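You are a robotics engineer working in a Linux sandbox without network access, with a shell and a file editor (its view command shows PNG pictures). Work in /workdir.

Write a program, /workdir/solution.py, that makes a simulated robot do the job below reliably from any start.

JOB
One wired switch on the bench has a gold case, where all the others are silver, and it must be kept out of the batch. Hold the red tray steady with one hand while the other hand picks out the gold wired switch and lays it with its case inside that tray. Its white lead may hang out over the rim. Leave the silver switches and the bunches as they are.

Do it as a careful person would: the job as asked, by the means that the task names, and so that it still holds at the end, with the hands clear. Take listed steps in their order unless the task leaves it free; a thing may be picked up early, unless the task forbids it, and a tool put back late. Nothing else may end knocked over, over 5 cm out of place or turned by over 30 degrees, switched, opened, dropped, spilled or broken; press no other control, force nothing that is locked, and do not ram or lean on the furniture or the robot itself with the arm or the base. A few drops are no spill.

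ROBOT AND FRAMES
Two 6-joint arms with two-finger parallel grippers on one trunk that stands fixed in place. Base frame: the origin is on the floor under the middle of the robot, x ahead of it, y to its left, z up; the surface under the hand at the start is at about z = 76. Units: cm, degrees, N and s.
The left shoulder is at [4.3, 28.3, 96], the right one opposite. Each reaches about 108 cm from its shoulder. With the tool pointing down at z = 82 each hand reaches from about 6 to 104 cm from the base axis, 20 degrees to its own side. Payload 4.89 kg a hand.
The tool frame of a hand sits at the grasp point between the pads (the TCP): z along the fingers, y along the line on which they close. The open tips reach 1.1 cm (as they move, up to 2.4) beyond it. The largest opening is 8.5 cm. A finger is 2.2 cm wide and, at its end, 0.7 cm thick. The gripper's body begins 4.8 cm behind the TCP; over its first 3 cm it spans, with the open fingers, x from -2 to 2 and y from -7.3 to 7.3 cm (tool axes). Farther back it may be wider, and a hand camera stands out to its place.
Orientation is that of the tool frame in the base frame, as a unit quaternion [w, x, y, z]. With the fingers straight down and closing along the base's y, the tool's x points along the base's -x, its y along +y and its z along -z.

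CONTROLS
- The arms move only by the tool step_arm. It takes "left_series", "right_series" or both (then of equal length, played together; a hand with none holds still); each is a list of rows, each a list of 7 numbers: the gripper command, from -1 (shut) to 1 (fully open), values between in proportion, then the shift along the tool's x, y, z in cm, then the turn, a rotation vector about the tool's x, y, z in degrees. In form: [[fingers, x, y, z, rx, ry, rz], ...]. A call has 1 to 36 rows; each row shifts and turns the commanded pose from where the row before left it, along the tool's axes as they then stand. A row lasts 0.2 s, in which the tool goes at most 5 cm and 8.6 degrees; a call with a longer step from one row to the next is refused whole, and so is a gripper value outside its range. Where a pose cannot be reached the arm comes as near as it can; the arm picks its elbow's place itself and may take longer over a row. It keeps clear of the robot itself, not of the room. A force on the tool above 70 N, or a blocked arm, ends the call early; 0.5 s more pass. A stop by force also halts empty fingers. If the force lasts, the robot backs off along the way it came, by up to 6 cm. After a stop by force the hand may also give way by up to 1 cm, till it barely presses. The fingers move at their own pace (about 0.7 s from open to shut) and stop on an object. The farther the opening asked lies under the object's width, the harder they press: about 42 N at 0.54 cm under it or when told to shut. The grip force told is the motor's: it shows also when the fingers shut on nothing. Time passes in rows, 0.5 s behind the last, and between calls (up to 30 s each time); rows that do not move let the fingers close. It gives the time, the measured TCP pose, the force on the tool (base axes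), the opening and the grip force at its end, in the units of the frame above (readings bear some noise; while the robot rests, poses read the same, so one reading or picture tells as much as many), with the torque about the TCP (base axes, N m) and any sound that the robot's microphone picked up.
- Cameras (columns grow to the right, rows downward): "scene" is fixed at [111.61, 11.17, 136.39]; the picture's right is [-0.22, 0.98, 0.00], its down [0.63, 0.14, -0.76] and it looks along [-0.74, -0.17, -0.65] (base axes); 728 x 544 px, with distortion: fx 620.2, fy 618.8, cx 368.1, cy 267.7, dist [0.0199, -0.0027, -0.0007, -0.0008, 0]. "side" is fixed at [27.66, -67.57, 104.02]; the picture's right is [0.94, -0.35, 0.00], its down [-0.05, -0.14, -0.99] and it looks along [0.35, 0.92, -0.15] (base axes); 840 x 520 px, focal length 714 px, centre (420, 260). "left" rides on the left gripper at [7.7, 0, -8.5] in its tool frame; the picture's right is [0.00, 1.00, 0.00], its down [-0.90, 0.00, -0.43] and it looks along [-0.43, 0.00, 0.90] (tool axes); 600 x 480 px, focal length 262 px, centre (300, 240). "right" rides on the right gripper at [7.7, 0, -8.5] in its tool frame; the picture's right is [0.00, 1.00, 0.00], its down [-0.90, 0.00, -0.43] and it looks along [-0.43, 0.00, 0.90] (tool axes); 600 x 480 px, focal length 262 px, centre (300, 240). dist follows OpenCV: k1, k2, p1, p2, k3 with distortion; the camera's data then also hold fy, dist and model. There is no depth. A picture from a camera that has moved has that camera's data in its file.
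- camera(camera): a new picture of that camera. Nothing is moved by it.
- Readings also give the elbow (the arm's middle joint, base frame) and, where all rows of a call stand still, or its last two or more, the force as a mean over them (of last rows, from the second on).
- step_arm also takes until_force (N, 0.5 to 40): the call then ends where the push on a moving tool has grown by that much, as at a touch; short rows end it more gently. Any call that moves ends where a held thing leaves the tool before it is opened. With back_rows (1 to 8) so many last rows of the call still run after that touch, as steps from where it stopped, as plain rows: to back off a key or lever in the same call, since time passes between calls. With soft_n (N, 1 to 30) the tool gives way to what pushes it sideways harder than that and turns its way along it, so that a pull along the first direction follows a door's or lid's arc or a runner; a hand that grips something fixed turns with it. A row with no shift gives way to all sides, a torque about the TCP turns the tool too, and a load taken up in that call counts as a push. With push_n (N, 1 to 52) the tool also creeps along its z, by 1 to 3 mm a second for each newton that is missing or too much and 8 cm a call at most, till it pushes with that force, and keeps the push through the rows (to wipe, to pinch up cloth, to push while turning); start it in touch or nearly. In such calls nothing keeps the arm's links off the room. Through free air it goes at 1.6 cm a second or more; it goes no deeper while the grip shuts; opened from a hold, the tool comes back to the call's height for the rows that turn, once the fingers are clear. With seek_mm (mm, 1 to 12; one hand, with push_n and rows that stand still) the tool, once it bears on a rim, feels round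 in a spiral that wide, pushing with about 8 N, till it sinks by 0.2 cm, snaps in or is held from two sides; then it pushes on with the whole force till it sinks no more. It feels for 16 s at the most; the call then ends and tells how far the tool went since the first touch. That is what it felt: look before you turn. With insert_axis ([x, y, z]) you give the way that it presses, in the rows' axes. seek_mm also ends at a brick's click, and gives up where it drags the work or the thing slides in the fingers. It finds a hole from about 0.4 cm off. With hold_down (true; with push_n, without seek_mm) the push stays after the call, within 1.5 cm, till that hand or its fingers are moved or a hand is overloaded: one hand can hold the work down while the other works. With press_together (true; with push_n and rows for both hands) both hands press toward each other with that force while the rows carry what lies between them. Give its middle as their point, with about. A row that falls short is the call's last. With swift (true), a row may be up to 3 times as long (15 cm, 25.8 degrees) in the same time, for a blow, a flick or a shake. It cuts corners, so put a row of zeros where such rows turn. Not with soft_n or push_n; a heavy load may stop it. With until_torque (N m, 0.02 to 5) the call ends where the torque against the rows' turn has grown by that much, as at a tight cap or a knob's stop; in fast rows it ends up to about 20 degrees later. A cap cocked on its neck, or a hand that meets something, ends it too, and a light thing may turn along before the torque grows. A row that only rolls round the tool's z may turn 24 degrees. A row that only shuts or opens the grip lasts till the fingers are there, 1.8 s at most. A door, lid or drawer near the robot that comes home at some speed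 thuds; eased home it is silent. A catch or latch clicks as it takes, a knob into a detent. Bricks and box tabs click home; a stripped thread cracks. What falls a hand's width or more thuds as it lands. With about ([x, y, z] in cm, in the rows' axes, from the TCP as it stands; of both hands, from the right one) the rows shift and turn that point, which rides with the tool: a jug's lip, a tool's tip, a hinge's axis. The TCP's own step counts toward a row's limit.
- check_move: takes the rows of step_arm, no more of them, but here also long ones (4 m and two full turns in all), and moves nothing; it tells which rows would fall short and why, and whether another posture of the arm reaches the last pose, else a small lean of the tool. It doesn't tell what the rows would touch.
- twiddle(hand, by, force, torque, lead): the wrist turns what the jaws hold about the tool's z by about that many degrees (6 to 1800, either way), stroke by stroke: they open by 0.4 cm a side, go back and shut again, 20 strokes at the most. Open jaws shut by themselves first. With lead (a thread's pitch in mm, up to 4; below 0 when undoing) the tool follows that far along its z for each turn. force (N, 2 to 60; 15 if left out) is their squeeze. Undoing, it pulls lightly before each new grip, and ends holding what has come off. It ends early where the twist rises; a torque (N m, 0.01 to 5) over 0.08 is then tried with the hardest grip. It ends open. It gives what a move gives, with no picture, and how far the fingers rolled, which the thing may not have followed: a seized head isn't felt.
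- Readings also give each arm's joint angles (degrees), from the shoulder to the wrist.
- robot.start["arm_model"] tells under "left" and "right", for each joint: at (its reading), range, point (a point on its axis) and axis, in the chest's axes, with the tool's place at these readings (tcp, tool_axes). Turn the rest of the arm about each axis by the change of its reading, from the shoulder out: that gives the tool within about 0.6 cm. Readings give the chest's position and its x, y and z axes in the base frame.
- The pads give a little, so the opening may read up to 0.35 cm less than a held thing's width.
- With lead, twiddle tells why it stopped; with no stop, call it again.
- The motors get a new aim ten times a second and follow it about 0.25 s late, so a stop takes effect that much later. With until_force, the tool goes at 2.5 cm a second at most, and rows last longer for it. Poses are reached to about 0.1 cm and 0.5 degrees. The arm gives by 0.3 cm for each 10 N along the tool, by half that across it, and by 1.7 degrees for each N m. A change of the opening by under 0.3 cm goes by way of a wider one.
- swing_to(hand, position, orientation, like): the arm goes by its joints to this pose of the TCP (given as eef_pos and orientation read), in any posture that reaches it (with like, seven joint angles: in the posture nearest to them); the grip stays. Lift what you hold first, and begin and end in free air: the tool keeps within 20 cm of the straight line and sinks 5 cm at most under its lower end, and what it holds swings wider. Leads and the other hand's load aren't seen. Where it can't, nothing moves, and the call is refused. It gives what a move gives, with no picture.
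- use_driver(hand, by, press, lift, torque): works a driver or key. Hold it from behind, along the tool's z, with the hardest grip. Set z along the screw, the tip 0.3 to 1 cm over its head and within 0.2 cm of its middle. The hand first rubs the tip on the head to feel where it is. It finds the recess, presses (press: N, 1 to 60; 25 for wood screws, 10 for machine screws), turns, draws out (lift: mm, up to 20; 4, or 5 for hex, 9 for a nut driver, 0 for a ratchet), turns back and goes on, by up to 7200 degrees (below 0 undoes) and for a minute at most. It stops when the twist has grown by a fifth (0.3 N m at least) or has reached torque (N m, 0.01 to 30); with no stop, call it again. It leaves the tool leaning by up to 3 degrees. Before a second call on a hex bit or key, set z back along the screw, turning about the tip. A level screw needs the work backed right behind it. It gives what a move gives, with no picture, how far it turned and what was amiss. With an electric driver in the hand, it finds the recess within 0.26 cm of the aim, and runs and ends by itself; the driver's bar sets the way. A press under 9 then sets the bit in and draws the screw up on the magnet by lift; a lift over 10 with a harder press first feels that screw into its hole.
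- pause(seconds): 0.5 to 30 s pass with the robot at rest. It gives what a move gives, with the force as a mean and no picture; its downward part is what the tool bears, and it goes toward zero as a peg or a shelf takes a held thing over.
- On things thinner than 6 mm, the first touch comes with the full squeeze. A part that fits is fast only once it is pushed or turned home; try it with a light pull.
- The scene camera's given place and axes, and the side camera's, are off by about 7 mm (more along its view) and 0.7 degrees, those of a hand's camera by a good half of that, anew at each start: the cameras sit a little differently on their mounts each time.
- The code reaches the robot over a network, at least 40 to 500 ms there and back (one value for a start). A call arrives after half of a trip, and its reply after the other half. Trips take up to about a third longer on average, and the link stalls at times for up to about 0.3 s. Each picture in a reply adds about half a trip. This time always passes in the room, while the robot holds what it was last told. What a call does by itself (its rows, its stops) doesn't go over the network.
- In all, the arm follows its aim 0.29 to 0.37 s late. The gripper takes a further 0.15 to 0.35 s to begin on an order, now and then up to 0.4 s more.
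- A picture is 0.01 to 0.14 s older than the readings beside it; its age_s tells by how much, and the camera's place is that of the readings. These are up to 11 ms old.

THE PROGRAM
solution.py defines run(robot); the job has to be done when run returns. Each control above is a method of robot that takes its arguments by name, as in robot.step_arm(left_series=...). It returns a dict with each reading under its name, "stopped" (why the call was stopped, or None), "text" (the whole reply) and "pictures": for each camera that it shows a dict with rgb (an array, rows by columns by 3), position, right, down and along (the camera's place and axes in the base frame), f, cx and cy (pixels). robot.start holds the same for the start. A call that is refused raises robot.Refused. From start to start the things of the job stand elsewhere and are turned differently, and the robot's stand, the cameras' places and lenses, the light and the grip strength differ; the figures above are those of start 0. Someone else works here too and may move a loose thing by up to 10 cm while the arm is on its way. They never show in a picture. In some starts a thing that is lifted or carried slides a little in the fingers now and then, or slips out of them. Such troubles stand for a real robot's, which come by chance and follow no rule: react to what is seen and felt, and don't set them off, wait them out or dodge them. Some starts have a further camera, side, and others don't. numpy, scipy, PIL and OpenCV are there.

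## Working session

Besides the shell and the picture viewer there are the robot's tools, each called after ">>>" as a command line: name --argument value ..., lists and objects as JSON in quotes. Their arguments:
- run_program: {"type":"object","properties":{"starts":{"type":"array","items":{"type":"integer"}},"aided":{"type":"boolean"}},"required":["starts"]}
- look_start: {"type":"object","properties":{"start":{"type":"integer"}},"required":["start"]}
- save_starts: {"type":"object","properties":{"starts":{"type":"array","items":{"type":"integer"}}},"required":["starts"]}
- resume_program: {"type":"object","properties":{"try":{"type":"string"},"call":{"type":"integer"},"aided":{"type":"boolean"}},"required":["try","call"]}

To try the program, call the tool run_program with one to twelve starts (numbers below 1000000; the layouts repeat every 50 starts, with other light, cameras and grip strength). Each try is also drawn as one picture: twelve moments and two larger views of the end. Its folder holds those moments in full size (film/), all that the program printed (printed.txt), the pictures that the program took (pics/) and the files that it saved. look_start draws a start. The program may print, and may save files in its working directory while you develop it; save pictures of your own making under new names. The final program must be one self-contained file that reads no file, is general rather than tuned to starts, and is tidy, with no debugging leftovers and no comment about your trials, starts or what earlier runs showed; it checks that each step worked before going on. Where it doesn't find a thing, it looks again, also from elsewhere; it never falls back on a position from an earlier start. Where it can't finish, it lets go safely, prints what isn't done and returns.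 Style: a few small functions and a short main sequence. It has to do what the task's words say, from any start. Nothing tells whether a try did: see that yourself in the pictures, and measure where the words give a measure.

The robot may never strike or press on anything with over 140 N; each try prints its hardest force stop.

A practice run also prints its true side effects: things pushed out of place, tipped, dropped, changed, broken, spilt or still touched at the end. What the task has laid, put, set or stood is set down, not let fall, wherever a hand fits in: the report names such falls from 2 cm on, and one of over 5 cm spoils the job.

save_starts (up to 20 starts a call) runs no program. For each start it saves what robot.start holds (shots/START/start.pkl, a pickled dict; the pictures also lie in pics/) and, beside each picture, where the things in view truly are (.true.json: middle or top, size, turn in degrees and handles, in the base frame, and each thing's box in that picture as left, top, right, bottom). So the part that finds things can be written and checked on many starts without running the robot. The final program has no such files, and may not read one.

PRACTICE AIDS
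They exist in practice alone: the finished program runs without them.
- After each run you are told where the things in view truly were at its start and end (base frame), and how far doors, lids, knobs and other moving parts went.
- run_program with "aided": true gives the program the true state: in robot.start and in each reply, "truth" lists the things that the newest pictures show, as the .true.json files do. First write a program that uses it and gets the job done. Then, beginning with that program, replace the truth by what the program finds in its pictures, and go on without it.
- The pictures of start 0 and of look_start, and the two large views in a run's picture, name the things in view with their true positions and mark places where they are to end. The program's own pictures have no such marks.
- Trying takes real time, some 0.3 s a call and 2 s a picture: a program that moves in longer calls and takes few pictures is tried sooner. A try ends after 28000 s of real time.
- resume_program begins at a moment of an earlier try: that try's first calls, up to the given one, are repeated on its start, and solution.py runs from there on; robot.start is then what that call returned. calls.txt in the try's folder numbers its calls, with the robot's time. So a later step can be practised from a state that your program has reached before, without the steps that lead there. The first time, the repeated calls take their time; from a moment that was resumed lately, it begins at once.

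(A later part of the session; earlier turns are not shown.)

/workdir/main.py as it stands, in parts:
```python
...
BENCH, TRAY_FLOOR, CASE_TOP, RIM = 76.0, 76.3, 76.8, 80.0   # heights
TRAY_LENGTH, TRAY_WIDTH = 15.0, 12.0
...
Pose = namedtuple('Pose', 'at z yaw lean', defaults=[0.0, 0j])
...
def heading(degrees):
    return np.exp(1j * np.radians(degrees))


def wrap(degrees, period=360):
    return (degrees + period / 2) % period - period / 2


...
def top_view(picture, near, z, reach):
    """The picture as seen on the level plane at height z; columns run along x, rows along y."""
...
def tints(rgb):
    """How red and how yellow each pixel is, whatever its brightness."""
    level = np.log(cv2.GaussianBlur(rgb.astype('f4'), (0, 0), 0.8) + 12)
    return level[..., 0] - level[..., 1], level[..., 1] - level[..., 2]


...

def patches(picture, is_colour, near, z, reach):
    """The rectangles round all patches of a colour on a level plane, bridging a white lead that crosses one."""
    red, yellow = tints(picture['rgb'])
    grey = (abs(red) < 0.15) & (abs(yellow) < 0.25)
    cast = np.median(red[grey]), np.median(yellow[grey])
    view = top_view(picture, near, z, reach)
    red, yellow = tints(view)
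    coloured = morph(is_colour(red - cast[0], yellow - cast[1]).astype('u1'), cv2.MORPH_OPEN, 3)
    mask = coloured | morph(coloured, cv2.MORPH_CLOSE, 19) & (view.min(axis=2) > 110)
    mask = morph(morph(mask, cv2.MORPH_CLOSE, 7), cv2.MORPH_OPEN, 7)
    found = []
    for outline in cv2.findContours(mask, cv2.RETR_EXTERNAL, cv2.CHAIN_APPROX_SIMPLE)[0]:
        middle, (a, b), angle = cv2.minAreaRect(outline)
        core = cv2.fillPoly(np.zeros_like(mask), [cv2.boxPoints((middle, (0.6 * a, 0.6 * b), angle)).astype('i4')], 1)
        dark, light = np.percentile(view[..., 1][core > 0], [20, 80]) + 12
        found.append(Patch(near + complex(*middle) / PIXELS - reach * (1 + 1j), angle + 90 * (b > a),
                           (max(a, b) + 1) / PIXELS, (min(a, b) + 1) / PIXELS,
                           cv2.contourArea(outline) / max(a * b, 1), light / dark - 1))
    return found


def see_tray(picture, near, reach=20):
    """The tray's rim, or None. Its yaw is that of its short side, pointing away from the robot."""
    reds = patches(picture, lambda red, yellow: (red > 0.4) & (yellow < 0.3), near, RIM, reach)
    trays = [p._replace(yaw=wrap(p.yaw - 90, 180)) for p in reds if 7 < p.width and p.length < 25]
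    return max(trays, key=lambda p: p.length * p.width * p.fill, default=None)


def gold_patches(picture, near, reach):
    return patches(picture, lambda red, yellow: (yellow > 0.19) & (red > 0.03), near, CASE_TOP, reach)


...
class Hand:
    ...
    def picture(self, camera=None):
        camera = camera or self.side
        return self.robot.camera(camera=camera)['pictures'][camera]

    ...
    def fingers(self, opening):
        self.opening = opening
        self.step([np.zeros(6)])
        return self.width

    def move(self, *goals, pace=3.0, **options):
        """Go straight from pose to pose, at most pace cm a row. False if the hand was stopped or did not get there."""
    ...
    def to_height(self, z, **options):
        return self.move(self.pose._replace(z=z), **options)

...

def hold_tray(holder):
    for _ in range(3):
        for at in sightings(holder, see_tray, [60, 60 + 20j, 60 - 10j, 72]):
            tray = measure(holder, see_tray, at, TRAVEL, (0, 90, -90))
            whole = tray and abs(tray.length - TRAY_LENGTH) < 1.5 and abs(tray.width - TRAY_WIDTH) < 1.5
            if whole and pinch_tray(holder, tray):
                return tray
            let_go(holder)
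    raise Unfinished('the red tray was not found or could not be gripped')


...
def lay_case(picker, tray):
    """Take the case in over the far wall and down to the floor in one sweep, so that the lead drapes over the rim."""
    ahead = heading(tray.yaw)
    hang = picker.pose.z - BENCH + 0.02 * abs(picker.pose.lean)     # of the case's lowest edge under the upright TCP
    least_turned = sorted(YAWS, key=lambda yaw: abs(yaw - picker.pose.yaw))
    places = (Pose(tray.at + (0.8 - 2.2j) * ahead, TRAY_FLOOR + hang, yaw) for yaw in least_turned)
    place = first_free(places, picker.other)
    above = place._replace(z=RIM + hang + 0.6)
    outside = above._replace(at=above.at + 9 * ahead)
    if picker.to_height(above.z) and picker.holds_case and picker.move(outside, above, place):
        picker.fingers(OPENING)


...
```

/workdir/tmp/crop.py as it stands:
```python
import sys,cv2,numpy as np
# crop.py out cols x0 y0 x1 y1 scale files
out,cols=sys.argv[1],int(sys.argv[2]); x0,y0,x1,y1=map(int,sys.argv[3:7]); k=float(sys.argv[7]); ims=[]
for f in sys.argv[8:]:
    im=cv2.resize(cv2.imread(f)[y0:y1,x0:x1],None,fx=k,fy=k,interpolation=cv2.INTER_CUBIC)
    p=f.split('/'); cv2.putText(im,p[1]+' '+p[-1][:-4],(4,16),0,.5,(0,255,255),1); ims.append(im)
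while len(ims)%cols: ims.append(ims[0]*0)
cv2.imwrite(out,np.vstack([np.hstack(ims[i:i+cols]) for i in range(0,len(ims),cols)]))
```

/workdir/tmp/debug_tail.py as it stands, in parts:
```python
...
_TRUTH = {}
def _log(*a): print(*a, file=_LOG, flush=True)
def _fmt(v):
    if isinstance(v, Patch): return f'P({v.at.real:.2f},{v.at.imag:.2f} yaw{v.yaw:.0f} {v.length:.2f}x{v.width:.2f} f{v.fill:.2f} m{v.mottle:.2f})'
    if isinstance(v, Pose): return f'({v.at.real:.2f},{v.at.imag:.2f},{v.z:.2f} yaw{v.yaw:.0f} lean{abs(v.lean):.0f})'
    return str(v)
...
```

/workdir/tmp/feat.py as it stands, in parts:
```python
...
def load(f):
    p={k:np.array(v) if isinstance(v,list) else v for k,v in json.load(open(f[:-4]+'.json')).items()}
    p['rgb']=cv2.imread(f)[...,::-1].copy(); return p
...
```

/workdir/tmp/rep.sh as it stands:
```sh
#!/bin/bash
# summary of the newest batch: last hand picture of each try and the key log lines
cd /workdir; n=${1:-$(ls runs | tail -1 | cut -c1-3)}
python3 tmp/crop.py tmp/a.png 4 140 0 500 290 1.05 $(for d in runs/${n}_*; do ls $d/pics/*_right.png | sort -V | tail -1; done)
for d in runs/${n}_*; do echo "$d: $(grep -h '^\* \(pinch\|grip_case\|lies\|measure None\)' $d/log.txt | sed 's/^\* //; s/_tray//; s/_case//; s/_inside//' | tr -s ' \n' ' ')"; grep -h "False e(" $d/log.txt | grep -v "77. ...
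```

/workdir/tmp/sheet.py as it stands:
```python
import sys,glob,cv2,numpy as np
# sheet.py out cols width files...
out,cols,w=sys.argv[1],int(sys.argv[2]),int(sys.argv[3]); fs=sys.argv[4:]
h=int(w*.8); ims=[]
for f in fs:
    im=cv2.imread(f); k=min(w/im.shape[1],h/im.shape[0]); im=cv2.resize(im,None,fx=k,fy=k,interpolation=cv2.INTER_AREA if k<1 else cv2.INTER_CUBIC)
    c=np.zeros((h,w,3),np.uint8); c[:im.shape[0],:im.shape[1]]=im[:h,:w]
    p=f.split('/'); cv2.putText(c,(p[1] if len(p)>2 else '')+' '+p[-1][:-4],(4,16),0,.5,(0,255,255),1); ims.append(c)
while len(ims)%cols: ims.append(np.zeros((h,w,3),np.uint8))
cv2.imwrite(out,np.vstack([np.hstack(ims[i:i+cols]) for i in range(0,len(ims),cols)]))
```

View /workdir/tmp/a.png

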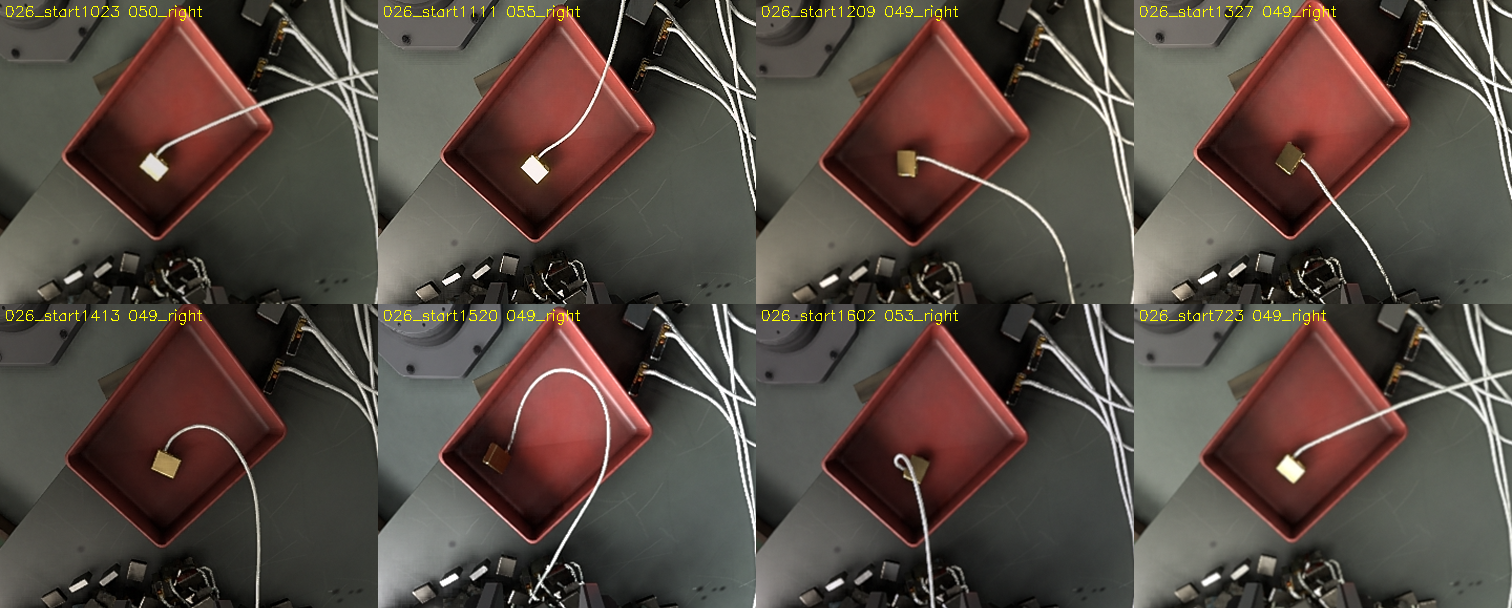

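```bash
cd /workdir && python3 - <<'E'
s=open('main.py').read()
old='''    outside = above._replace(at=above.at + 9 * ahead)
    if picker.to_height(above.z) and picker.holds_case and picker.move(outside, above, place):
'''
assert old in s
s=s.replace(old,'''    outside = above._replace(at=above.at + 9 * ahead)
    landing = [place._replace(z=place.z + rise) for rise in (1.3, 0.5, 0.1)]    # ever shorter rows: ever slower
    if picker.to_height(above.z) and picker.holds_case and picker.move(outside, above, *landing):
''')
open('main.py','w').write(s)
E
cat main.py tmp/debug_tail.py > solution.py; python3 -c "import solution"; rm -f log.txt
```

```text
(no output)
```

>>> run_program --starts '[1023,723,2005,2109,2225,2308]'

```text
start 1023: the program ran to its end; ended at 91 s after 41 calls; force stops 0; side effects: none; picture: runs/027_start1023/film.png
truly, at the start (base frame, cm): wired switch middle [70.9, 4.9, 76.4], turned 24.0 degrees; parts tray middle [56.2, -1.0, 78.0], turned -90.0 degrees; red parts tray top [56.2, -1.0, 76.3], turned -90.0 degrees; wired switch middle [62.8, -20.4, 87.0], turned -100.0 degrees; wired switch middle [63.1, -21.3, 86.2], turned -76.0 degrees; wired switch middle [64.6, -25.6, 85.8], turned -72.0 degrees; wired switch middle [68.6, -20.2, 85.7], turned -75.0 degrees; wired switch middle [65.6, -18.1, 82.6], turned -93.0 degrees; wired switch middle [64.7, -17.5, 81.6], turned -105.0 degrees; wired switch middle [70.1, -23.5, 85.8], turned -91.0 degrees; wired switch middle [70.6, -18.9, 84.9], turned -109.0 degrees; wired switch middle [61.0, -23.7, 78.9], turned -81.0 degrees; wired switch middle [61.4, -35.1, 84.3], turned -47.0 degrees; wired switch middle [71.5, -17.4, 84.3], turned -88.0 degrees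; wired switch middle [67.9, -12.9, 81.9], turned -106.0 degrees; steel case middle [59.1, -19.1, 76.9], turned -104.0 degrees
truly, at the end (base frame, cm): wired switch middle [57.2, -3.4, 77.1], turned 3.0 degrees; parts tray middle [56.2, -1.0, 78.0], turned -90.0 degrees; red parts tray top [56.2, -1.0, 76.3], turned -90.0 degrees; wired switch middle [64.6, -25.6, 85.8], turned -72.0 degrees; wired switch middle [61.4, -35.1, 84.3], turned -47.0 degrees; wired switch middle [62.8, -20.4, 87.0], turned -100.0 degrees; wired switch middle [63.1, -21.3, 86.2], turned -76.0 degrees; wired switch middle [70.1, -23.5, 85.8], turned -91.0 degrees; wired switch middle [62.7, -30.0, 80.5], turned -159.0 degrees; wired switch middle [68.6, -20.2, 85.7], turned -75.0 degrees; wired switch middle [70.6, -18.9, 84.9], turned -109.0 degrees; wired switch middle [65.6, -18.1, 82.6], turned -93.0 degrees; wired switch middle [61.0, -23.7, 78.9], turned -81.0 degrees; switch bunch middle [76.3, -29.1, 82.1], turned -90.0 degrees; switch lead middle [75.4, -24.1, 84.1]; white sleeve bunch middle [77.5, -34.2, 82.2], turned -87.0 degrees
The gold switch lies with its case in the red tray.

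start 723: the program ran to its end; ended at 83 s after 41 calls; force stops 0; side effects: none; picture: runs/027_start723/film.png
truly, at the start (base frame, cm): wired switch middle [70.9, 4.9, 76.4], turned 24.0 degrees; parts tray middle [56.2, -1.0, 78.0], turned -90.0 degrees; red parts tray top [56.2, -1.0, 76.3], turned -90.0 degrees; wired switch middle [62.8, -20.4, 87.0], turned -100.0 degrees; wired switch middle [63.1, -21.2, 86.2], turned -76.0 degrees; wired switch middle [64.6, -25.6, 85.8], turned -72.0 degrees; wired switch middle [68.6, -20.2, 85.7], turned -75.0 degrees; wired switch middle [65.6, -18.1, 82.6], turned -93.0 degrees; wired switch middle [70.1, -23.5, 85.8], turned -91.0 degrees; wired switch middle [64.7, -17.5, 81.6], turned -105.0 degrees; wired switch middle [70.6, -18.9, 84.9], turned -109.0 degrees; wired switch middle [61.4, -35.1, 84.3], turned -47.0 degrees; wired switch middle [71.5, -17.4, 84.3], turned -88.0 degrees; wired switch middle [61.0, -23.7, 78.9], turned -81.0 degrees; wired switch middle [67.9, -12.9, 81.9], turned -106.0 degrees; wired switch middle [62.7, -30.0, 80.5], turned -159.0 degrees
truly, at the end (base frame, cm): wired switch middle [57.1, -3.4, 77.1], turned 5.0 degrees; parts tray middle [56.2, -1.0, 78.0], turned -90.0 degrees; red parts tray top [56.2, -1.0, 76.3], turned -90.0 degrees; wired switch middle [64.6, -25.6, 85.8], turned -72.0 degrees; wired switch middle [61.4, -35.1, 84.3], turned -47.0 degrees; wired switch middle [62.8, -20.4, 87.0], turned -100.0 degrees; wired switch middle [63.1, -21.2, 86.2], turned -76.0 degrees; wired switch middle [70.1, -23.5, 85.8], turned -91.0 degrees; wired switch middle [62.7, -30.0, 80.5], turned -159.0 degrees; wired switch middle [68.6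, -20.2, 85.7], turned -75.0 degrees; wired switch middle [70.6, -18.9, 84.9], turned -109.0 degrees; wired switch middle [65.6, -18.1, 82.6], turned -93.0 degrees; switch bunch middle [76.3, -29.1, 82.1], turned -90.0 degrees; wired switch middle [61.0, -23.7, 78.9], turned -81.0 degrees; switch lead middle [75.4, -24.1, 84.1]; white sleeve bunch middle [77.5, -34.2, 82.2], turned -87.0 degrees
The gold switch lies with its case in the red tray.

start 2005: the program ran to its end; ended at 68 s after 41 calls; force stops 0; side effects: none; picture: runs/027_start2005/film.png
truly, at the start (base frame, cm): wired switch middle [77.4, 5.5, 76.4], turned 12.0 degrees; parts tray middle [61.2, -1.0, 78.0], turned -90.0 degrees; red parts tray top [61.2, -1.0, 76.3], turned -90.0 degrees; wired switch middle [67.8, -20.4, 87.0], turned -100.0 degrees; wired switch middle [69.6, -25.6, 85.8], turned -72.0 degrees; wired switch middle [68.1, -21.3, 86.2], turned -76.0 degrees; wired switch middle [66.4, -35.1, 84.3], turned -47.0 degrees; wired switch middle [67.7, -30.0, 80.5], turned -159.0 degrees; wired switch middle [63.8, 18.8, 77.2], turned -153.0 degrees; wired switch middle [75.1, -23.5, 85.8], turned -91.0 degrees; wired switch middle [73.6, -20.2, 85.7], turned -75.0 degrees; wired switch middle [57.4, 24.3, 76.9], turned -103.0 degrees; wired switch middle [66.0, -23.7, 78.9], turned -81.0 degrees; wired switch middle [70.6, -18.1, 82.6], turned -93.0 degrees; wired switch middle [61.2, 14.9, 76.9], turned -65.0 degrees; clear sleeve middle [75.5, 33.5, 76.1]
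truly, at the end (base frame, cm): wired switch middle [62.0, -3.3, 77.1], turned 4.0 degrees; parts tray middle [61.2, -1.0, 78.0], turned -90.0 degrees; red parts tray top [61.2, -1.0, 76.3], turned -90.0 degrees; wired switch middle [66.4, -35.1, 84.3], turned -47.0 degrees; wired switch middle [69.6, -25.6, 85.8], turned -72.0 degrees; wired switch middle [67.8, -20.4, 87.0], turned -100.0 degrees; wired switch middle [68.1, -21.3, 86.2], turned -76.0 degrees; wired switch middle [67.7, -30.0, 80.5], turned -159.0 degrees; wired switch middle [75.1, -23.5, 85.8], turned -91.0 degrees; wired switch middle [73.6, -20.2, 85.7], turned -75.0 degrees; wired switch middle [66.0, -23.7, 78.9], turned -81.0 degrees; steel case middle [61.7, -31.9, 76.4], turned -110.0 degrees; wired switch middle [70.6, -18.1, 82.6], turned -93.0 degrees; wired switch middle [57.4, 24.3, 76.9], turned -103.0 degrees; wired switch middle [75.6, -18.9, 84.9], turned -109.0 degrees; wired switch middle [69.7, -17.5, 81.6], turned -105.0 degrees
The gold switch lies with its case in the red tray.

start 2109: the program ran to its end; ended at 93 s after 43 calls; force stops 0; side effects: none; picture: runs/027_start2109/film.png
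truly, at the start (base frame, cm): wired switch middle [76.7, 9.6, 76.4], turned -53.0 degrees; parts tray middle [56.3, 4.0, 78.0], turned -90.0 degrees; red parts tray top [56.3, 4.0, 76.3], turned -90.0 degrees; wired switch middle [62.8, -15.4, 87.0], turned -100.0 degrees; wired switch middle [63.1, -16.3, 86.2], turned -76.0 degrees; wired switch middle [64.6, -20.6, 85.8], turned -72.0 degrees; wired switch middle [61.4, -30.1, 84.3], turned -47.0 degrees; wired switch middle [68.6, -15.2, 85.7], turned -75.0 degrees; wired switch middle [70.1, -18.5, 85.8], turned -91.0 degrees; wired switch middle [65.6, -13.1, 82.6], turned -93.0 degrees; wired switch middle [62.7, -25.0, 80.5], turned -159.0 degrees; wired switch middle [61.0, -18.7, 78.9], turned -81.0 degrees; wired switch middle [64.7, -12.5, 81.6], turned -105.0 degrees; wired switch middle [70.6, -13.9, 84.9], turned -109.0 degrees; steel case middle [58.3, -18.7, 76.4], turned -106.0 degrees; steel case middle [59.1, -14.1, 76.9], turned -104.0 degrees
truly, at the end (base frame, cm): wired switch middle [56.5, 1.7, 77.1], turned -44.0 degrees; parts tray middle [56.2, 4.0, 78.0], turned -90.0 degrees; red parts tray top [56.2, 4.0, 76.3], turned -90.0 degrees; wired switch middle [61.4, -30.1, 84.3], turned -47.0 degrees; wired switch middle [64.6, -20.6, 85.8], turned -72.0 degrees; wired switch middle [63.2, -16.2, 86.2], turned -76.0 degrees; wired switch middle [62.8, -15.4, 87.0], turned -100.0 degrees; wired switch middle [62.7, -25.0, 80.5], turned -159.0 degrees; wired switch middle [70.1, -18.5, 85.8], turned -91.0 degrees; wired switch middle [68.6, -15.2, 85.7], turned -75.0 degrees; white sleeve bunch middle [77.5, -29.2, 82.2], turned -87.0 degrees; switch bunch middle [76.3, -24.1, 82.1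], turned -90.0 degrees; wired switch middle [58.8, 23.8, 77.2], turned -153.0 degrees; steel case middle [56.7, -26.9, 76.4], turned -110.0 degrees; wired switch middle [52.4, 29.3, 76.9], turned -103.0 degrees; wired switch middle [61.0, -18.7, 78.9], turned -81.0 degrees
The gold switch lies with its case in the red tray.

start 2225: the program ran to its end; ended at 75 s after 41 calls; force stops 0; side effects: none; picture: runs/027_start2225/film.png
truly, at the start (base frame, cm): wired switch middle [67.6, 5.7, 76.4], turned -7.0 degrees; parts tray middle [56.3, 4.0, 78.0], turned -90.0 degrees; red parts tray top [56.3, 4.0, 76.3], turned -90.0 degrees; wired switch middle [62.8, -15.4, 87.0], turned -100.0 degrees; wired switch middle [63.1, -16.3, 86.2], turned -76.0 degrees; wired switch middle [64.6, -20.6, 85.8], turned -72.0 degrees; wired switch middle [70.1, -18.5, 85.8], turned -91.0 degrees; wired switch middle [68.6, -15.2, 85.7], turned -75.0 degrees; wired switch middle [70.6, -13.9, 84.9], turned -109.0 degrees; wired switch middle [71.5, -12.4, 84.3], turned -88.0 degrees; wired switch middle [65.6, -13.1, 82.6], turned -93.0 degrees; wired switch middle [61.4, -30.1, 84.3], turned -47.0 degrees; switch lead middle [75.4, -19.1, 84.1]; switch lead middle [76.4, -17.8, 84.5]; wired switch middle [64.7, -12.5, 81.6], turned -105.0 degrees; wired switch middle [73.0, -8.0, 84.9], turned -87.0 degrees
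truly, at the end (base frame, cm): wired switch middle [57.2, 1.7, 77.1], turned -1.0 degrees; parts tray middle [56.3, 4.0, 78.0], turned -90.0 degrees; red parts tray top [56.3, 4.0, 76.3], turned -90.0 degrees; wired switch middle [61.4, -30.1, 84.3], turned -47.0 degrees; wired switch middle [64.6, -20.6, 85.8], turned -72.0 degrees; wired switch middle [63.1, -16.3, 86.2], turned -76.0 degrees; wired switch middle [62.8, -15.4, 87.0], turned -100.0 degrees; wired switch middle [62.7, -25.0, 80.5], turned -159.0 degrees; wired switch middle [70.1, -18.5, 85.8], turned -91.0 degrees; wired switch middle [68.6, -15.2, 85.7], turned -75.0 degrees; white sleeve bunch middle [77.5, -29.2, 82.2], turned -87.0 degrees; switch bunch middle [76.3, -24.1, 82.1], turned -90.0 degrees; wired switch middle [58.8, 23.8, 77.2], turned -153.0 degrees; wired switch middle [52.4, 29.3, 76.9], turned -103.0 degrees; steel case middle [56.7, -26.9, 76.4], turned -110.0 degrees; wired switch middle [61.0, -18.7, 78.9], turned -81.0 degrees
The gold switch lies with its case in the red tray.

start 2308: the program ran to its end; ended at 71 s after 41 calls; force stops 0; side effects: none; picture: runs/027_start2308/film.png
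truly, at the start (base frame, cm): wired switch middle [72.3, 10.9, 76.4], turned 172.0 degrees; parts tray middle [56.3, 4.0, 78.0], turned -90.0 degrees; red parts tray top [56.3, 4.0, 76.3], turned -90.0 degrees; wired switch middle [62.8, -15.4, 87.0], turned -100.0 degrees; wired switch middle [63.1, -16.3, 86.2], turned -76.0 degrees; wired switch middle [64.6, -20.6, 85.8], turned -72.0 degrees; wired switch middle [68.6, -15.2, 85.7], turned -75.0 degrees; wired switch middle [65.6, -13.1, 82.6], turned -93.0 degrees; wired switch middle [64.7, -12.5, 81.6], turned -105.0 degrees; wired switch middle [70.1, -18.5, 85.8], turned -91.0 degrees; wired switch middle [70.6, -13.9, 84.9], turned -109.0 degrees; wired switch middle [61.0, -18.7, 78.9], turned -81.0 degrees; wired switch middle [61.4, -30.1, 84.3], turned -47.0 degrees; steel case middle [59.1, -14.1, 76.9], turned -104.0 degrees; wired switch middle [62.7, -25.0, 80.5], turned -159.0 degrees; wired switch middle [71.5, -12.4, 84.3], turned -88.0 degrees
truly, at the end (base frame, cm): wired switch middle [56.9, 2.6, 77.0], turned 178.0 degrees; parts tray middle [56.3, 4.0, 78.0], turned -90.0 degrees; red parts tray top [56.3, 4.0, 76.3], turned -90.0 degrees; wired switch middle [61.4, -30.2, 84.2], turned -46.0 degrees; wired switch middle [64.6, -20.7, 85.8], turned -73.0 degrees; wired switch middle [63.2, -16.3, 86.2], turned -75.0 degrees; wired switch middle [62.8, -15.4, 87.0], turned -101.0 degrees; wired switch middle [62.7, -25.0, 80.5], turned -159.0 degrees; wired switch middle [70.1, -18.5, 85.8], turned -90.0 degrees; white sleeve bunch middle [77.5, -29.2, 82.2], turned -88.0 degrees; wired switch middle [68.6, -15.2, 85.6], turned -75.0 degrees; switch bunch middle [76.4, -24.1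, 82.1], turned -90.0 degrees; wired switch middle [58.8, 23.8, 77.2], turned -153.0 degrees; wired switch middle [52.4, 29.3, 76.9], turned -103.0 degrees; steel case middle [56.7, -26.9, 76.4], turned -110.0 degrees; wired switch middle [61.1, -18.7, 78.9], turned -81.0 degrees
The gold switch lies with its case in the red tray.
```

```bash
cd /workdir && tmp/rep.sh | cut -c1-200; grep -h -B2 "^\* lay_case" runs/027_*/log.txt | grep " r t" | cut -c1-110
```

```text
runs/027_start1023: pinch True grip True lies True lies True 
runs/027_start2005: pinch True grip True lies True lies True 
runs/027_start2109: pinch True grip True lies True lies True 
runs/027_start2225: pinch True grip True lies True lies True 
runs/027_start2308: pinch True grip True lies True lies True 
runs/027_start723: pinch True grip True lies True lies True 
   r t56.1 (57.12,-3.27,78.78 yaw-85 lean0) True e(0.05,0.16,0.01,-0.1) w2.42 F6 j110 
   r t41.0 (62.03,-2.82,78.81 yaw-85 lean0) True e(-0.09,-0.04,-0.03,0.2) w2.4 F3 j109 
   r t58.0 (56.96,1.83,78.80 yaw35 lean0) True e(0.11,0.17,-0.01,0.0) w2.4 F3 j-6 
   r t45.0 (57.19,1.94,78.79 yaw-95 lean0) True e(0.08,0.10,0.22,0.2) w2.4 F4 j124 
   r t42.9 (57.05,1.94,78.81 yaw-95 lean0) True e(-0.05,-0.03,-0.02,-0.3) w2.39 F3 j124 
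   r t50.9 (56.92,-3.00,78.79 yaw-85 lean0) True e(0.21,0.02,-0.00,0.3) w2.39 F4 j110 
```

View /workdir/tmp/a.png

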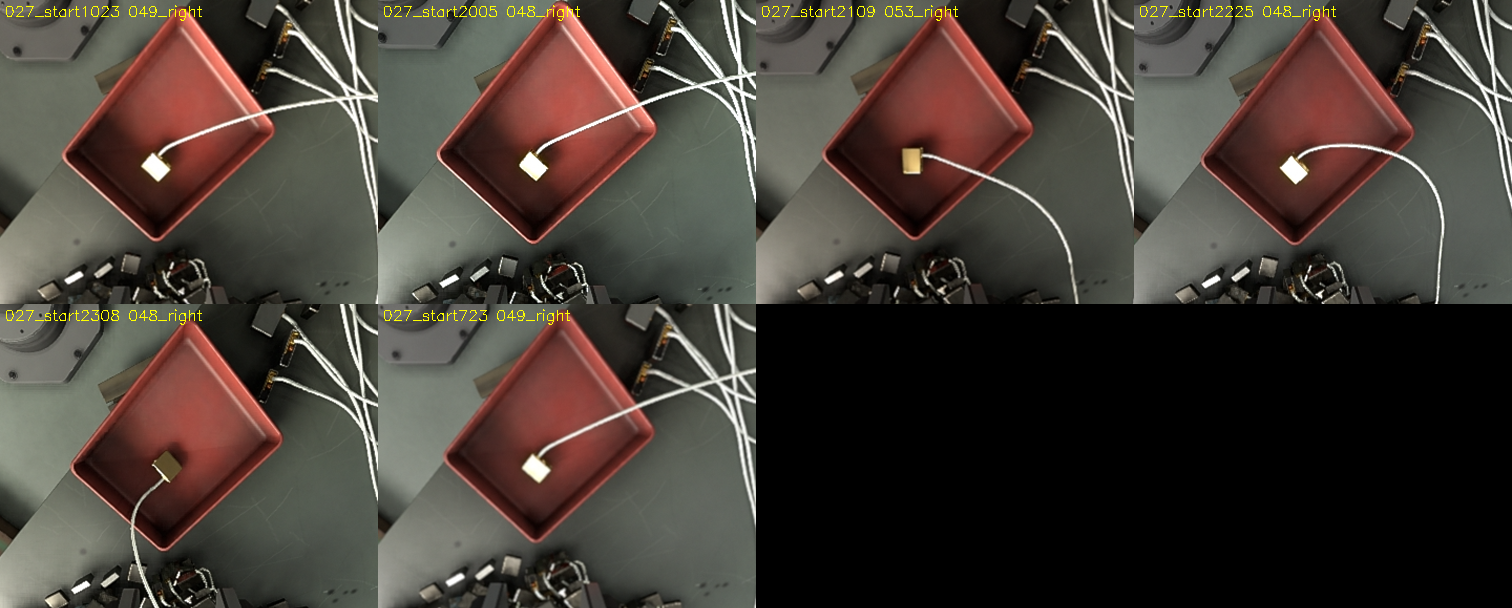

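```bash
cd /workdir && cat > tmp/fake_tail.py <<'E'

# ---- development: wrong first measurements, and a look from the grip
_measure, _pinch = measure, pinch_tray
def measure(hand, see, *a):
    r = _measure(hand, see, *a)
    if r and not _TRUTH.get(hand.side):
        _TRUTH[hand.side] = 1; _log('FAKE')
        return r._replace(at=r.at + (4j if hand.side == 'left' else 3 - 2j))
    return r
def pinch_tray(holder, tray):
    r = _pinch(holder, tray)
    if r:
        now = see_tray(holder.picture(), tray.at)
        _log('* GRIPVIEW', _fmt(now), now and np.round(now.at - tray.at, 2))
    return r
E
cat main.py tmp/debug_tail.py tmp/fake_tail.py > solution.py; python3 -c "import solution"; rm -f log.txt
```

```text
(no output)
```

>>> run_program --starts '[3006,3118,3229]' --aided true

```text
start 3006: the program ran to its end; ended at 107 s after 68 calls; force stops 0; side effects: none; picture: runs/028_start3006/film.png
truly, at the start (base frame, cm): wired switch middle [63.8, 1.2, 76.4], turned 14.0 degrees; parts tray middle [51.2, -6.0, 78.0], turned -90.0 degrees; red parts tray top [51.2, -6.0, 76.3], turned -90.0 degrees; wired switch middle [65.1, -28.5, 85.8], turned -91.0 degrees; switch lead middle [71.4, -27.8, 84.5]; switch lead middle [70.4, -29.1, 84.1]; switch lead middle [73.8, -29.6, 84.3]; switch lead middle [75.7, -27.6, 85.0]; wired switch middle [63.6, -25.2, 85.7], turned -75.0 degrees; wired switch middle [59.6, -30.6, 85.8], turned -72.0 degrees; switch bunch middle [71.3, -34.1, 82.1], turned -90.0 degrees; wired switch middle [65.6, -23.9, 84.9], turned -109.0 degrees; white sleeve bunch middle [72.5, -39.2, 82.2], turned -87.0 degrees; switch lead middle [76.6, -25.5, 84.7]; wired switch middle [57.8, -25.4, 87.0], turned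 -100.0 degrees; wired switch middle [58.1, -26.2, 86.2], turned -76.0 degrees
truly, at the end (base frame, cm): wired switch middle [52.2, -7.6, 77.0], turned 26.0 degrees; parts tray middle [51.3, -6.0, 78.0], turned -90.0 degrees; red parts tray top [51.3, -6.0, 76.3], turned -90.0 degrees; wired switch middle [59.6, -30.6, 85.8], turned -72.0 degrees; wired switch middle [57.8, -25.4, 87.0], turned -100.0 degrees; wired switch middle [58.2, -26.2, 86.2], turned -76.0 degrees; wired switch middle [65.1, -28.5, 85.8], turned -91.0 degrees; wired switch middle [63.6, -25.2, 85.7], turned -75.0 degrees; wired switch middle [65.6, -23.9, 84.9], turned -109.0 degrees; wired switch middle [56.4, -40.1, 84.3], turned -47.0 degrees; switch lead middle [70.4, -29.1, 84.1]; wired switch middle [66.5, -22.4, 84.3], turned -88.0 degrees; switch lead middle [71.4, -27.8, 84.5]; wired switch middle [60.6, -23.1, 82.6], turned -93.0 degrees; wired switch middle [57.7, -35.0, 80.5], turned -159.0 degrees; switch bunch middle [71.3, -34.1, 82.1], turned -90.0 degrees
The gold switch lies with its case in the red tray.

start 3118: the program ran to its end; ended at 116 s after 64 calls; force stops 0; side effects: none; picture: runs/028_start3118/film.png
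truly, at the start (base frame, cm): wired switch middle [76.7, 7.1, 76.4], turned -100.0 degrees; parts tray middle [61.3, 4.0, 78.0], turned -90.0 degrees; red parts tray top [61.3, 4.0, 76.3], turned -90.0 degrees; wired switch middle [67.8, -15.4, 87.0], turned -100.0 degrees; wired switch middle [68.1, -16.3, 86.2], turned -76.0 degrees; wired switch middle [69.6, -20.6, 85.8], turned -72.0 degrees; wired switch middle [75.1, -18.5, 85.8], turned -91.0 degrees; wired switch middle [73.6, -15.2, 85.7], turned -75.0 degrees; wired switch middle [75.6, -13.9, 84.9], turned -109.0 degrees; wired switch middle [66.4, -30.1, 84.3], turned -47.0 degrees; wired switch middle [70.6, -13.1, 82.6], turned -93.0 degrees; wired switch middle [76.5, -12.4, 84.3], turned -88.0 degrees; wired switch middle [69.7, -12.5, 81.6], turned -105.0 degrees; clear sleeve middle [74.4, 41.5, 76.1]; switch lead middle [80.4, -19.1, 84.1]; clear sleeve middle [74.1, 43.2, 76.1]
truly, at the end (base frame, cm): wired switch middle [60.5, 1.7, 76.9], turned -87.0 degrees; parts tray middle [61.0, 4.0, 78.0], turned -90.0 degrees; red parts tray top [61.0, 4.0, 76.3], turned -90.0 degrees; wired switch middle [66.4, -30.1, 84.2], turned -47.0 degrees; wired switch middle [69.6, -20.7, 85.8], turned -73.0 degrees; wired switch middle [67.8, -15.4, 87.0], turned -101.0 degrees; wired switch middle [68.2, -16.3, 86.2], turned -75.0 degrees; wired switch middle [67.7, -25.0, 80.5], turned -159.0 degrees; wired switch middle [57.4, 29.3, 76.9], turned -103.0 degrees; wired switch middle [75.1, -18.5, 85.8], turned -90.0 degrees; steel case middle [61.7, -26.9, 76.4], turned -110.0 degrees; wired switch middle [63.8, 23.8, 77.2], turned -153.0 degrees; wired switch middle [73.6, -15.2, 85.6], turned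 -75.0 degrees; wired switch middle [58.0, 22.7, 76.4], turned -89.0 degrees; wired switch middle [66.2, -18.7, 78.9], turned -81.0 degrees; wired switch middle [57.9, 19.5, 77.2], turned -148.0 degrees
The gold switch lies with its case in the red tray.

start 3229: the program ran to its end; ended at 111 s after 66 calls; force stops 0; side effects: none; picture: runs/028_start3229/film.png
truly, at the start (base frame, cm): wired switch middle [72.4, 1.5, 76.4], turned -30.0 degrees; parts tray middle [61.2, -6.0, 78.0], turned -90.0 degrees; red parts tray top [61.2, -6.0, 76.3], turned -90.0 degrees; wired switch middle [67.8, -25.4, 87.0], turned -100.0 degrees; wired switch middle [68.1, -26.3, 86.2], turned -76.0 degrees; wired switch middle [69.6, -30.7, 85.8], turned -72.0 degrees; wired switch middle [73.6, -25.2, 85.7], turned -75.0 degrees; wired switch middle [66.4, -40.1, 84.3], turned -47.0 degrees; wired switch middle [75.1, -28.5, 85.8], turned -91.0 degrees; wired switch middle [70.6, -23.1, 82.6], turned -93.0 degrees; wired switch middle [67.7, -35.0, 80.5], turned -159.0 degrees; wired switch middle [69.7, -22.5, 81.6], turned -105.0 degrees; wired switch middle [66.0, -28.7, 78.9], turned -81.0 degrees; wired switch middle [75.6, -23.9, 84.9], turned -109.0 degrees; wired switch middle [76.5, -22.4, 84.3], turned -88.0 degrees; steel case middle [64.1, -24.1, 76.9], turned -104.0 degrees
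truly, at the end (base frame, cm): wired switch middle [62.1, -7.9, 77.0], turned -20.0 degrees; parts tray middle [61.3, -6.0, 78.0], turned -90.0 degrees; red parts tray top [61.3, -6.0, 76.3], turned -90.0 degrees; wired switch middle [67.8, -25.4, 87.0], turned -101.0 degrees; wired switch middle [68.2, -26.3, 86.2], turned -75.0 degrees; wired switch middle [69.6, -30.7, 85.8], turned -72.0 degrees; wired switch middle [66.4, -40.1, 84.2], turned -47.0 degrees; wired switch middle [73.6, -25.2, 85.7], turned -75.0 degrees; wired switch middle [75.1, -28.5, 85.8], turned -90.0 degrees; wired switch middle [67.7, -35.0, 80.5], turned -159.0 degrees; wired switch middle [70.6, -23.1, 82.6], turned -93.0 degrees; wired switch middle [66.1, -28.7, 78.9], turned -81.0 degrees; wired switch middle [69.7, -22.5, 81.6], turned -105.0 degrees; wired switch middle [75.6, -23.9, 84.9], turned -109.0 degrees; wired switch middle [76.5, -22.4, 84.3], turned -88.0 degrees; steel case middle [63.3, -28.7, 76.4], turned -106.0 degrees
The gold switch lies with its case in the red tray.
```

```bash
cd /workdir && tmp/rep.sh | cut -c1-200; grep -h "GRIPVIEW" runs/028_*/log.txt;  grep -h -B1 "79.80 yaw" runs/02[3678]_*/log.txt | grep see_tray | cut -c12-70 | awk '{print $3,$4}' | tr '\n' ';'; python3 tmp/sheet.py tmp/b.png 3 450 $(for d in runs/028_*; do ls $d/pics/*_left.png | sort -V | tail -1; done)
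```

```text
runs/028_start3006: pinch False pinch True grip False grip True lies True lies True 
runs/028_start3118: pinch False pinch True grip False grip True lies True lies True 
runs/028_start3229: pinch False pinch True grip False grip True lies True lies True 
* GRIPVIEW P(51.39,-6.04 yaw1 14.91x11.86 f0.83 m1.26) (0.05-0.24j)
* GRIPVIEW P(60.30,4.12 yaw0 14.07x11.64 f0.79 m0.97) (-0.86-0j)
* GRIPVIEW P(60.64,-5.70 yaw1 14.05x11.36 f0.82 m1.02) (-0.67+0.05j)
15.26x12.13 f0.72;15.00x12.21 f0.74;15.36x12.36 f0.72;15.29x12.29 f0.75;15.29x12.21 f0.75;16.29x15.07 f0.61;14.71x11.86 f0.74;15.14x12.29 f0.71;15.50x12.57 f0.73;14.21x11.36 f0.75;15.43x12.50 f0.70;15.36x12.14 f0.72;14.43x11.64 f0.71;16.09x12.63 f0.73;15.57x12.50 f0.71;14.64x11.86 f0.76;15.50x12.50 f0.74;14.36x11.79 f0.76;15.43x12.43 f0.74;15.07x12.21 f0.75;15.50x12.57 f0.74;14.79x11.86 f0.73;15.07x12.14 f0.73;14.83x11.84 f0.70;14.57x11.79 f0.70;
```

View /workdir/tmp/b.png

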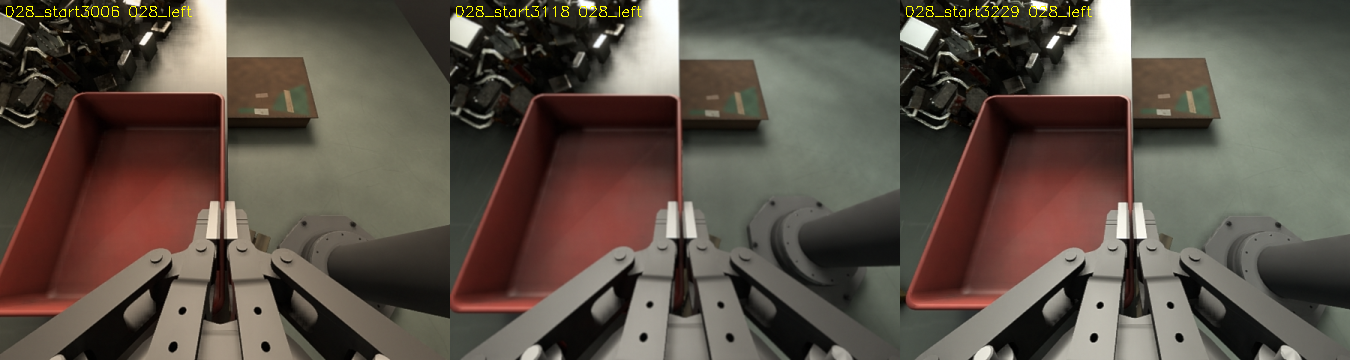

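```bash
cd /workdir && grep -H "16.29x15.07" runs/*/log.txt; python3 - <<'E'
import sys,glob,cv2,numpy as np,re
sys.path.insert(0,'.'); sys.path.insert(0,'tmp')
import main as m, json
from feat import load
from multiprocessing import Pool
def job(f):
    s=int(re.search(r'start(\d+)',f).group(1))
    T=json.load(open(f'shots/{s%50}/pics/000_scene.true.json'))['things']; t=complex(*T[1]['centre'][:2])
    p=load(f); out=[]
    for crit in (lambda r,y:(r>0.4)&(y<0.3), lambda r,y:(r>0.4)&(y<0.35*r), lambda r,y:(r-y>0.4)):
        P=[q for q in m.patches(p,crit,t,m.RIM,20) if 7<q.width and q.length<25]
        q=max(P,key=lambda p:p.length*p.width*p.fill,default=None)
        out.append((abs(q.at-t),q.length,q.width,q.fill) if q else (9,0,0,0))
    return f,p['position'][2],abs(p['along'][2]),out
fs=[f for f in glob.glob('runs/0[12][0-9]_*/pics/*_left.png') if '/000_' not in f and f[5:8]>='018' and f[5:8] not in ('024','025')]
R=Pool(4).map(job,fs)
np.set_printoptions(precision=2,suppress=True,linewidth=150)
for name,sel in (('upright',lambda r:r[1]>104),('lean',lambda r:r[1]<=104)):
    A=np.array([r[3] for r in R if sel(r)]); print(name,len(A))
    for k in range(3): print(k,np.percentile(A[:,k],[0,5,50,95,100],axis=0).T.tolist().__repr__()[:0],*[np.percentile(A[:,k,j],[0,5,50,95,100]) for j in range(4)])
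for r in R:
    if max(o[0] for o in r[3])>1.2: print(r[0],np.array(r[3]).ravel())
E
```

```text
runs/023_start619/log.txt:  see_tray P(52.57,-1.37 yaw0 16.29x15.07 f0.61 m1.63) 
upright 161
0  [0.02 0.1  0.37 0.87 1.69] [14.57 14.71 15.14 15.64 15.93] [ 8.86 11.71 12.   12.36 12.58] [0.93 0.96 0.98 0.98 0.99]
1  [0.02 0.1  0.37 0.87 1.69] [14.57 14.71 15.14 15.64 15.86] [ 8.86 11.71 12.   12.36 12.58] [0.93 0.96 0.97 0.98 0.98]
2  [0.   0.1  0.36 0.86 1.69] [14.57 14.71 15.14 15.64 15.88] [ 8.86 11.64 11.94 12.29 12.58] [0.93 0.96 0.97 0.98 0.99]
lean 70
0  [0.04 0.08 0.3  0.76 1.4 ] [14.04 14.36 15.07 15.79 16.36] [11.36 11.65 12.21 12.72 15.07] [0.6  0.7  0.73 0.82 0.87]
1  [0.04 0.08 0.3  0.76 1.4 ] [14.04 14.36 15.07 15.79 16.36] [11.36 11.65 12.21 12.72 15.07] [0.6  0.7  0.73 0.82 0.87]
2  [0.04 0.07 0.3  0.76 1.27] [14.14 14.32 15.07 15.77 16.21] [11.29 11.6  12.14 12.65 14.64] [0.6  0.7  0.74 0.82 0.87]
runs/023_start619/pics/010_left.png [ 1.4  16.36 15.07  0.6   1.4  16.36 15.07  0.6   1.27 16.21 14.64  0.6 ]
runs/028_start3006/pics/016_left.png [ 1.69 15.07  8.86  0.98  1.69 15.07  8.86  0.98  1.69 15.21  8.86  0.98]
```

```bash
cd /workdir && python3 - <<'E'
import sys,glob,cv2,numpy as np,re
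sys.path.insert(0,'.'); sys.path.insert(0,'tmp')
import main as m
from feat import load
p=load('runs/023_start619/pics/010_left.png')
v=m.top_view(p,51.2-1j,80,17); r,y=m.tints(v)
k=((r>.4)&(y<.3)).astype('u1')*255
cv2.imwrite('tmp/b.png',np.hstack([cv2.resize(p['rgb'],(595,476)),v,np.dstack([k]*3)])[...,::-1])
E
```

```text
(no output)
```

View /workdir/tmp/b.png

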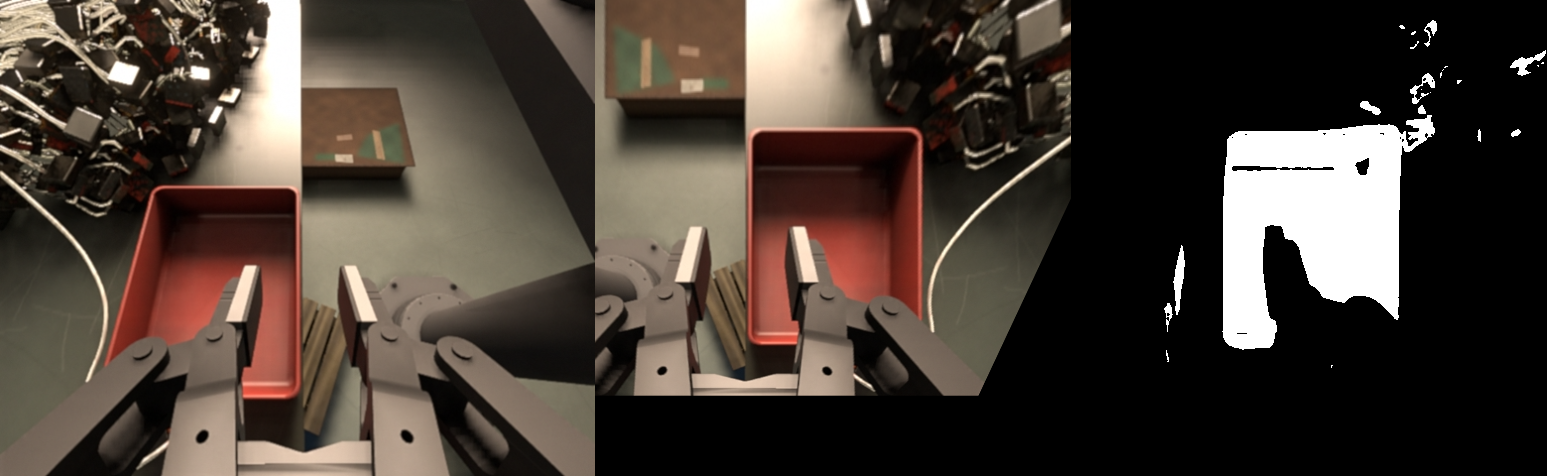

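```bash
cd /workdir && python3 - <<'E'
s=open('main.py').read()
s=s.replace('''def patches(picture, is_colour, near, z, reach):
    """The rectangles round all patches of a colour on a level plane, bridging a white lead that crosses one."""''','''def patches(picture, is_colour, near, z, reach, speck):
    """Rectangles round the patches of a colour on a level plane, bridging white leads and ignoring specks (pixels)."""''')
s=s.replace(".astype('u1'), cv2.MORPH_OPEN, 3)",".astype('u1'), cv2.MORPH_OPEN, speck)")
s=s.replace("(yellow < 0.3), near, RIM, reach)","(yellow < 0.3), near, RIM, reach, speck=15)")
s=s.replace("(red > 0.03), near, CASE_TOP, reach)","(red > 0.03), near, CASE_TOP, reach, speck=3)")
old=s[s.index("def pinch_tray("):s.index("def hold_tray(")]
new='''def still_there(holder, tray):
    now = see_tray(holder.picture(), tray.at)
    return now and abs(now.at - tray.at) < 2


def pinch_tray(holder, tray):
    """Pinch the tray's near wall, leaning away to the left to leave room for the other hand."""
    ahead = heading(tray.yaw)
    grip = Pose(tray.at + (0.15 - TRAY_WIDTH / 2 + 3.7j) * ahead, RIM - 0.2, tray.yaw + 90, 50j * ahead)
    return (holder.move(grip._replace(z=RIM + 7)) and still_there(holder, tray)
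            and holder.move(grip, pace=0.5, until_force=4)
            and 0.12 < holder.fingers(0) < 0.5 and still_there(holder, tray))


'''
s=s.replace(old,new)
open('main.py','w').write(s)
E
python3 - <<'E'
import sys,glob,cv2,numpy as np,re,pickle
sys.path.insert(0,'/workdir'); sys.path.insert(0,'/workdir/tmp')
import main as m, json
from feat import load
from multiprocessing import Pool
def job(f):
    s=int(re.search(r'start(\d+)',f).group(1))
    T=json.load(open(f'shots/{s%50}/pics/000_scene.true.json'))['things']; t=complex(*T[1]['centre'][:2])
    p=load(f); out=[]
    for sp in (3,15):
        P=[q for q in m.patches(p,lambda r,y:(r>0.4)&(y<0.3),t,m.RIM,20,sp) if 7<q.width and q.length<25]
        q=max(P,key=lambda p:p.length*p.width*p.fill,default=None)
        out.append((abs(q.at-t),q.length,q.width,abs(m.wrap(q.yaw-90,180))) if q else (9,0,0,0))
    return f,('scene' if 'scene' in f else 'right' if 'right' in f else 'upright' if p['position'][2]>104 else 'lean'),out
ds=[d for d in glob.glob('runs/0[12][0-9]_*') if d[5:8]>='018' and d[5:8] not in ('024','025')]
fs=[f for d in ds for f in glob.glob(d+'/pics/*_left.png') if '/000_' not in f]
fs+=[d+'/pics/000_scene.png' for d in ds]
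fs+=[f for d in ds for f in sorted(glob.glob(d+'/pics/*_right.png'))[-2:]]
R=Pool(4).map(job,fs)
np.set_printoptions(precision=2,suppress=True,linewidth=170)
for name in ('upright','lean','scene','right'):
    A=np.array([r[2] for r in R if r[1]==name]); print(name,len(A))
    for k in range(2): print(k,*[np.percentile(A[:,k,j],[0,5,50,95,100]) for j in range(4)])
E
```

```text
upright 161
0 [0.02 0.1  0.37 0.87 1.69] [14.57 14.71 15.14 15.64 15.93] [ 8.86 11.71 12.   12.36 12.58] [0.   0.   0.   0.52 1.08]
1 [0.   0.1  0.34 0.84 1.69] [14.36 14.64 15.07 15.57 15.86] [ 8.86 11.64 11.98 12.36 12.57] [0.   0.   0.   0.47 1.08]
lean 70
0 [0.04 0.08 0.3  0.76 1.4 ] [14.04 14.36 15.07 15.79 16.36] [11.36 11.65 12.21 12.72 15.07] [0.   0.   0.   1.08 1.64]
1 [0.07 0.15 0.45 0.83 1.28] [13.29 13.46 14.2  14.87 15.79] [11.14 11.57 12.18 12.68 12.79] [0.   0.   0.   1.09 1.5 ]
scene 61
0 [0.15 0.22 1.55 3.46 3.84] [14.93 15.36 16.21 17.93 18.5 ] [12.93 13.13 14.32 15.8  16.  ] [ 0.    0.    0.37 90.   90.  ]
1 [0.18 0.22 1.63 3.55 3.84] [14.93 15.21 16.21 17.69 18.07] [12.79 13.07 14.29 15.5  15.8 ] [ 0.  0.  0. 90. 90.]
right 122
0 [0.02 0.11 0.36 0.77 0.95] [14.68 14.75 15.14 15.59 15.76] [11.71 11.81 12.07 12.43 12.57] [0.   0.   0.   0.81 1.34]
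1 [0.06 0.11 0.35 0.75 0.92] [14.36 14.72 15.07 15.5  15.77] [11.73 11.79 12.07 12.43 12.57] [0.   0.   0.   0.85 1.26]
```

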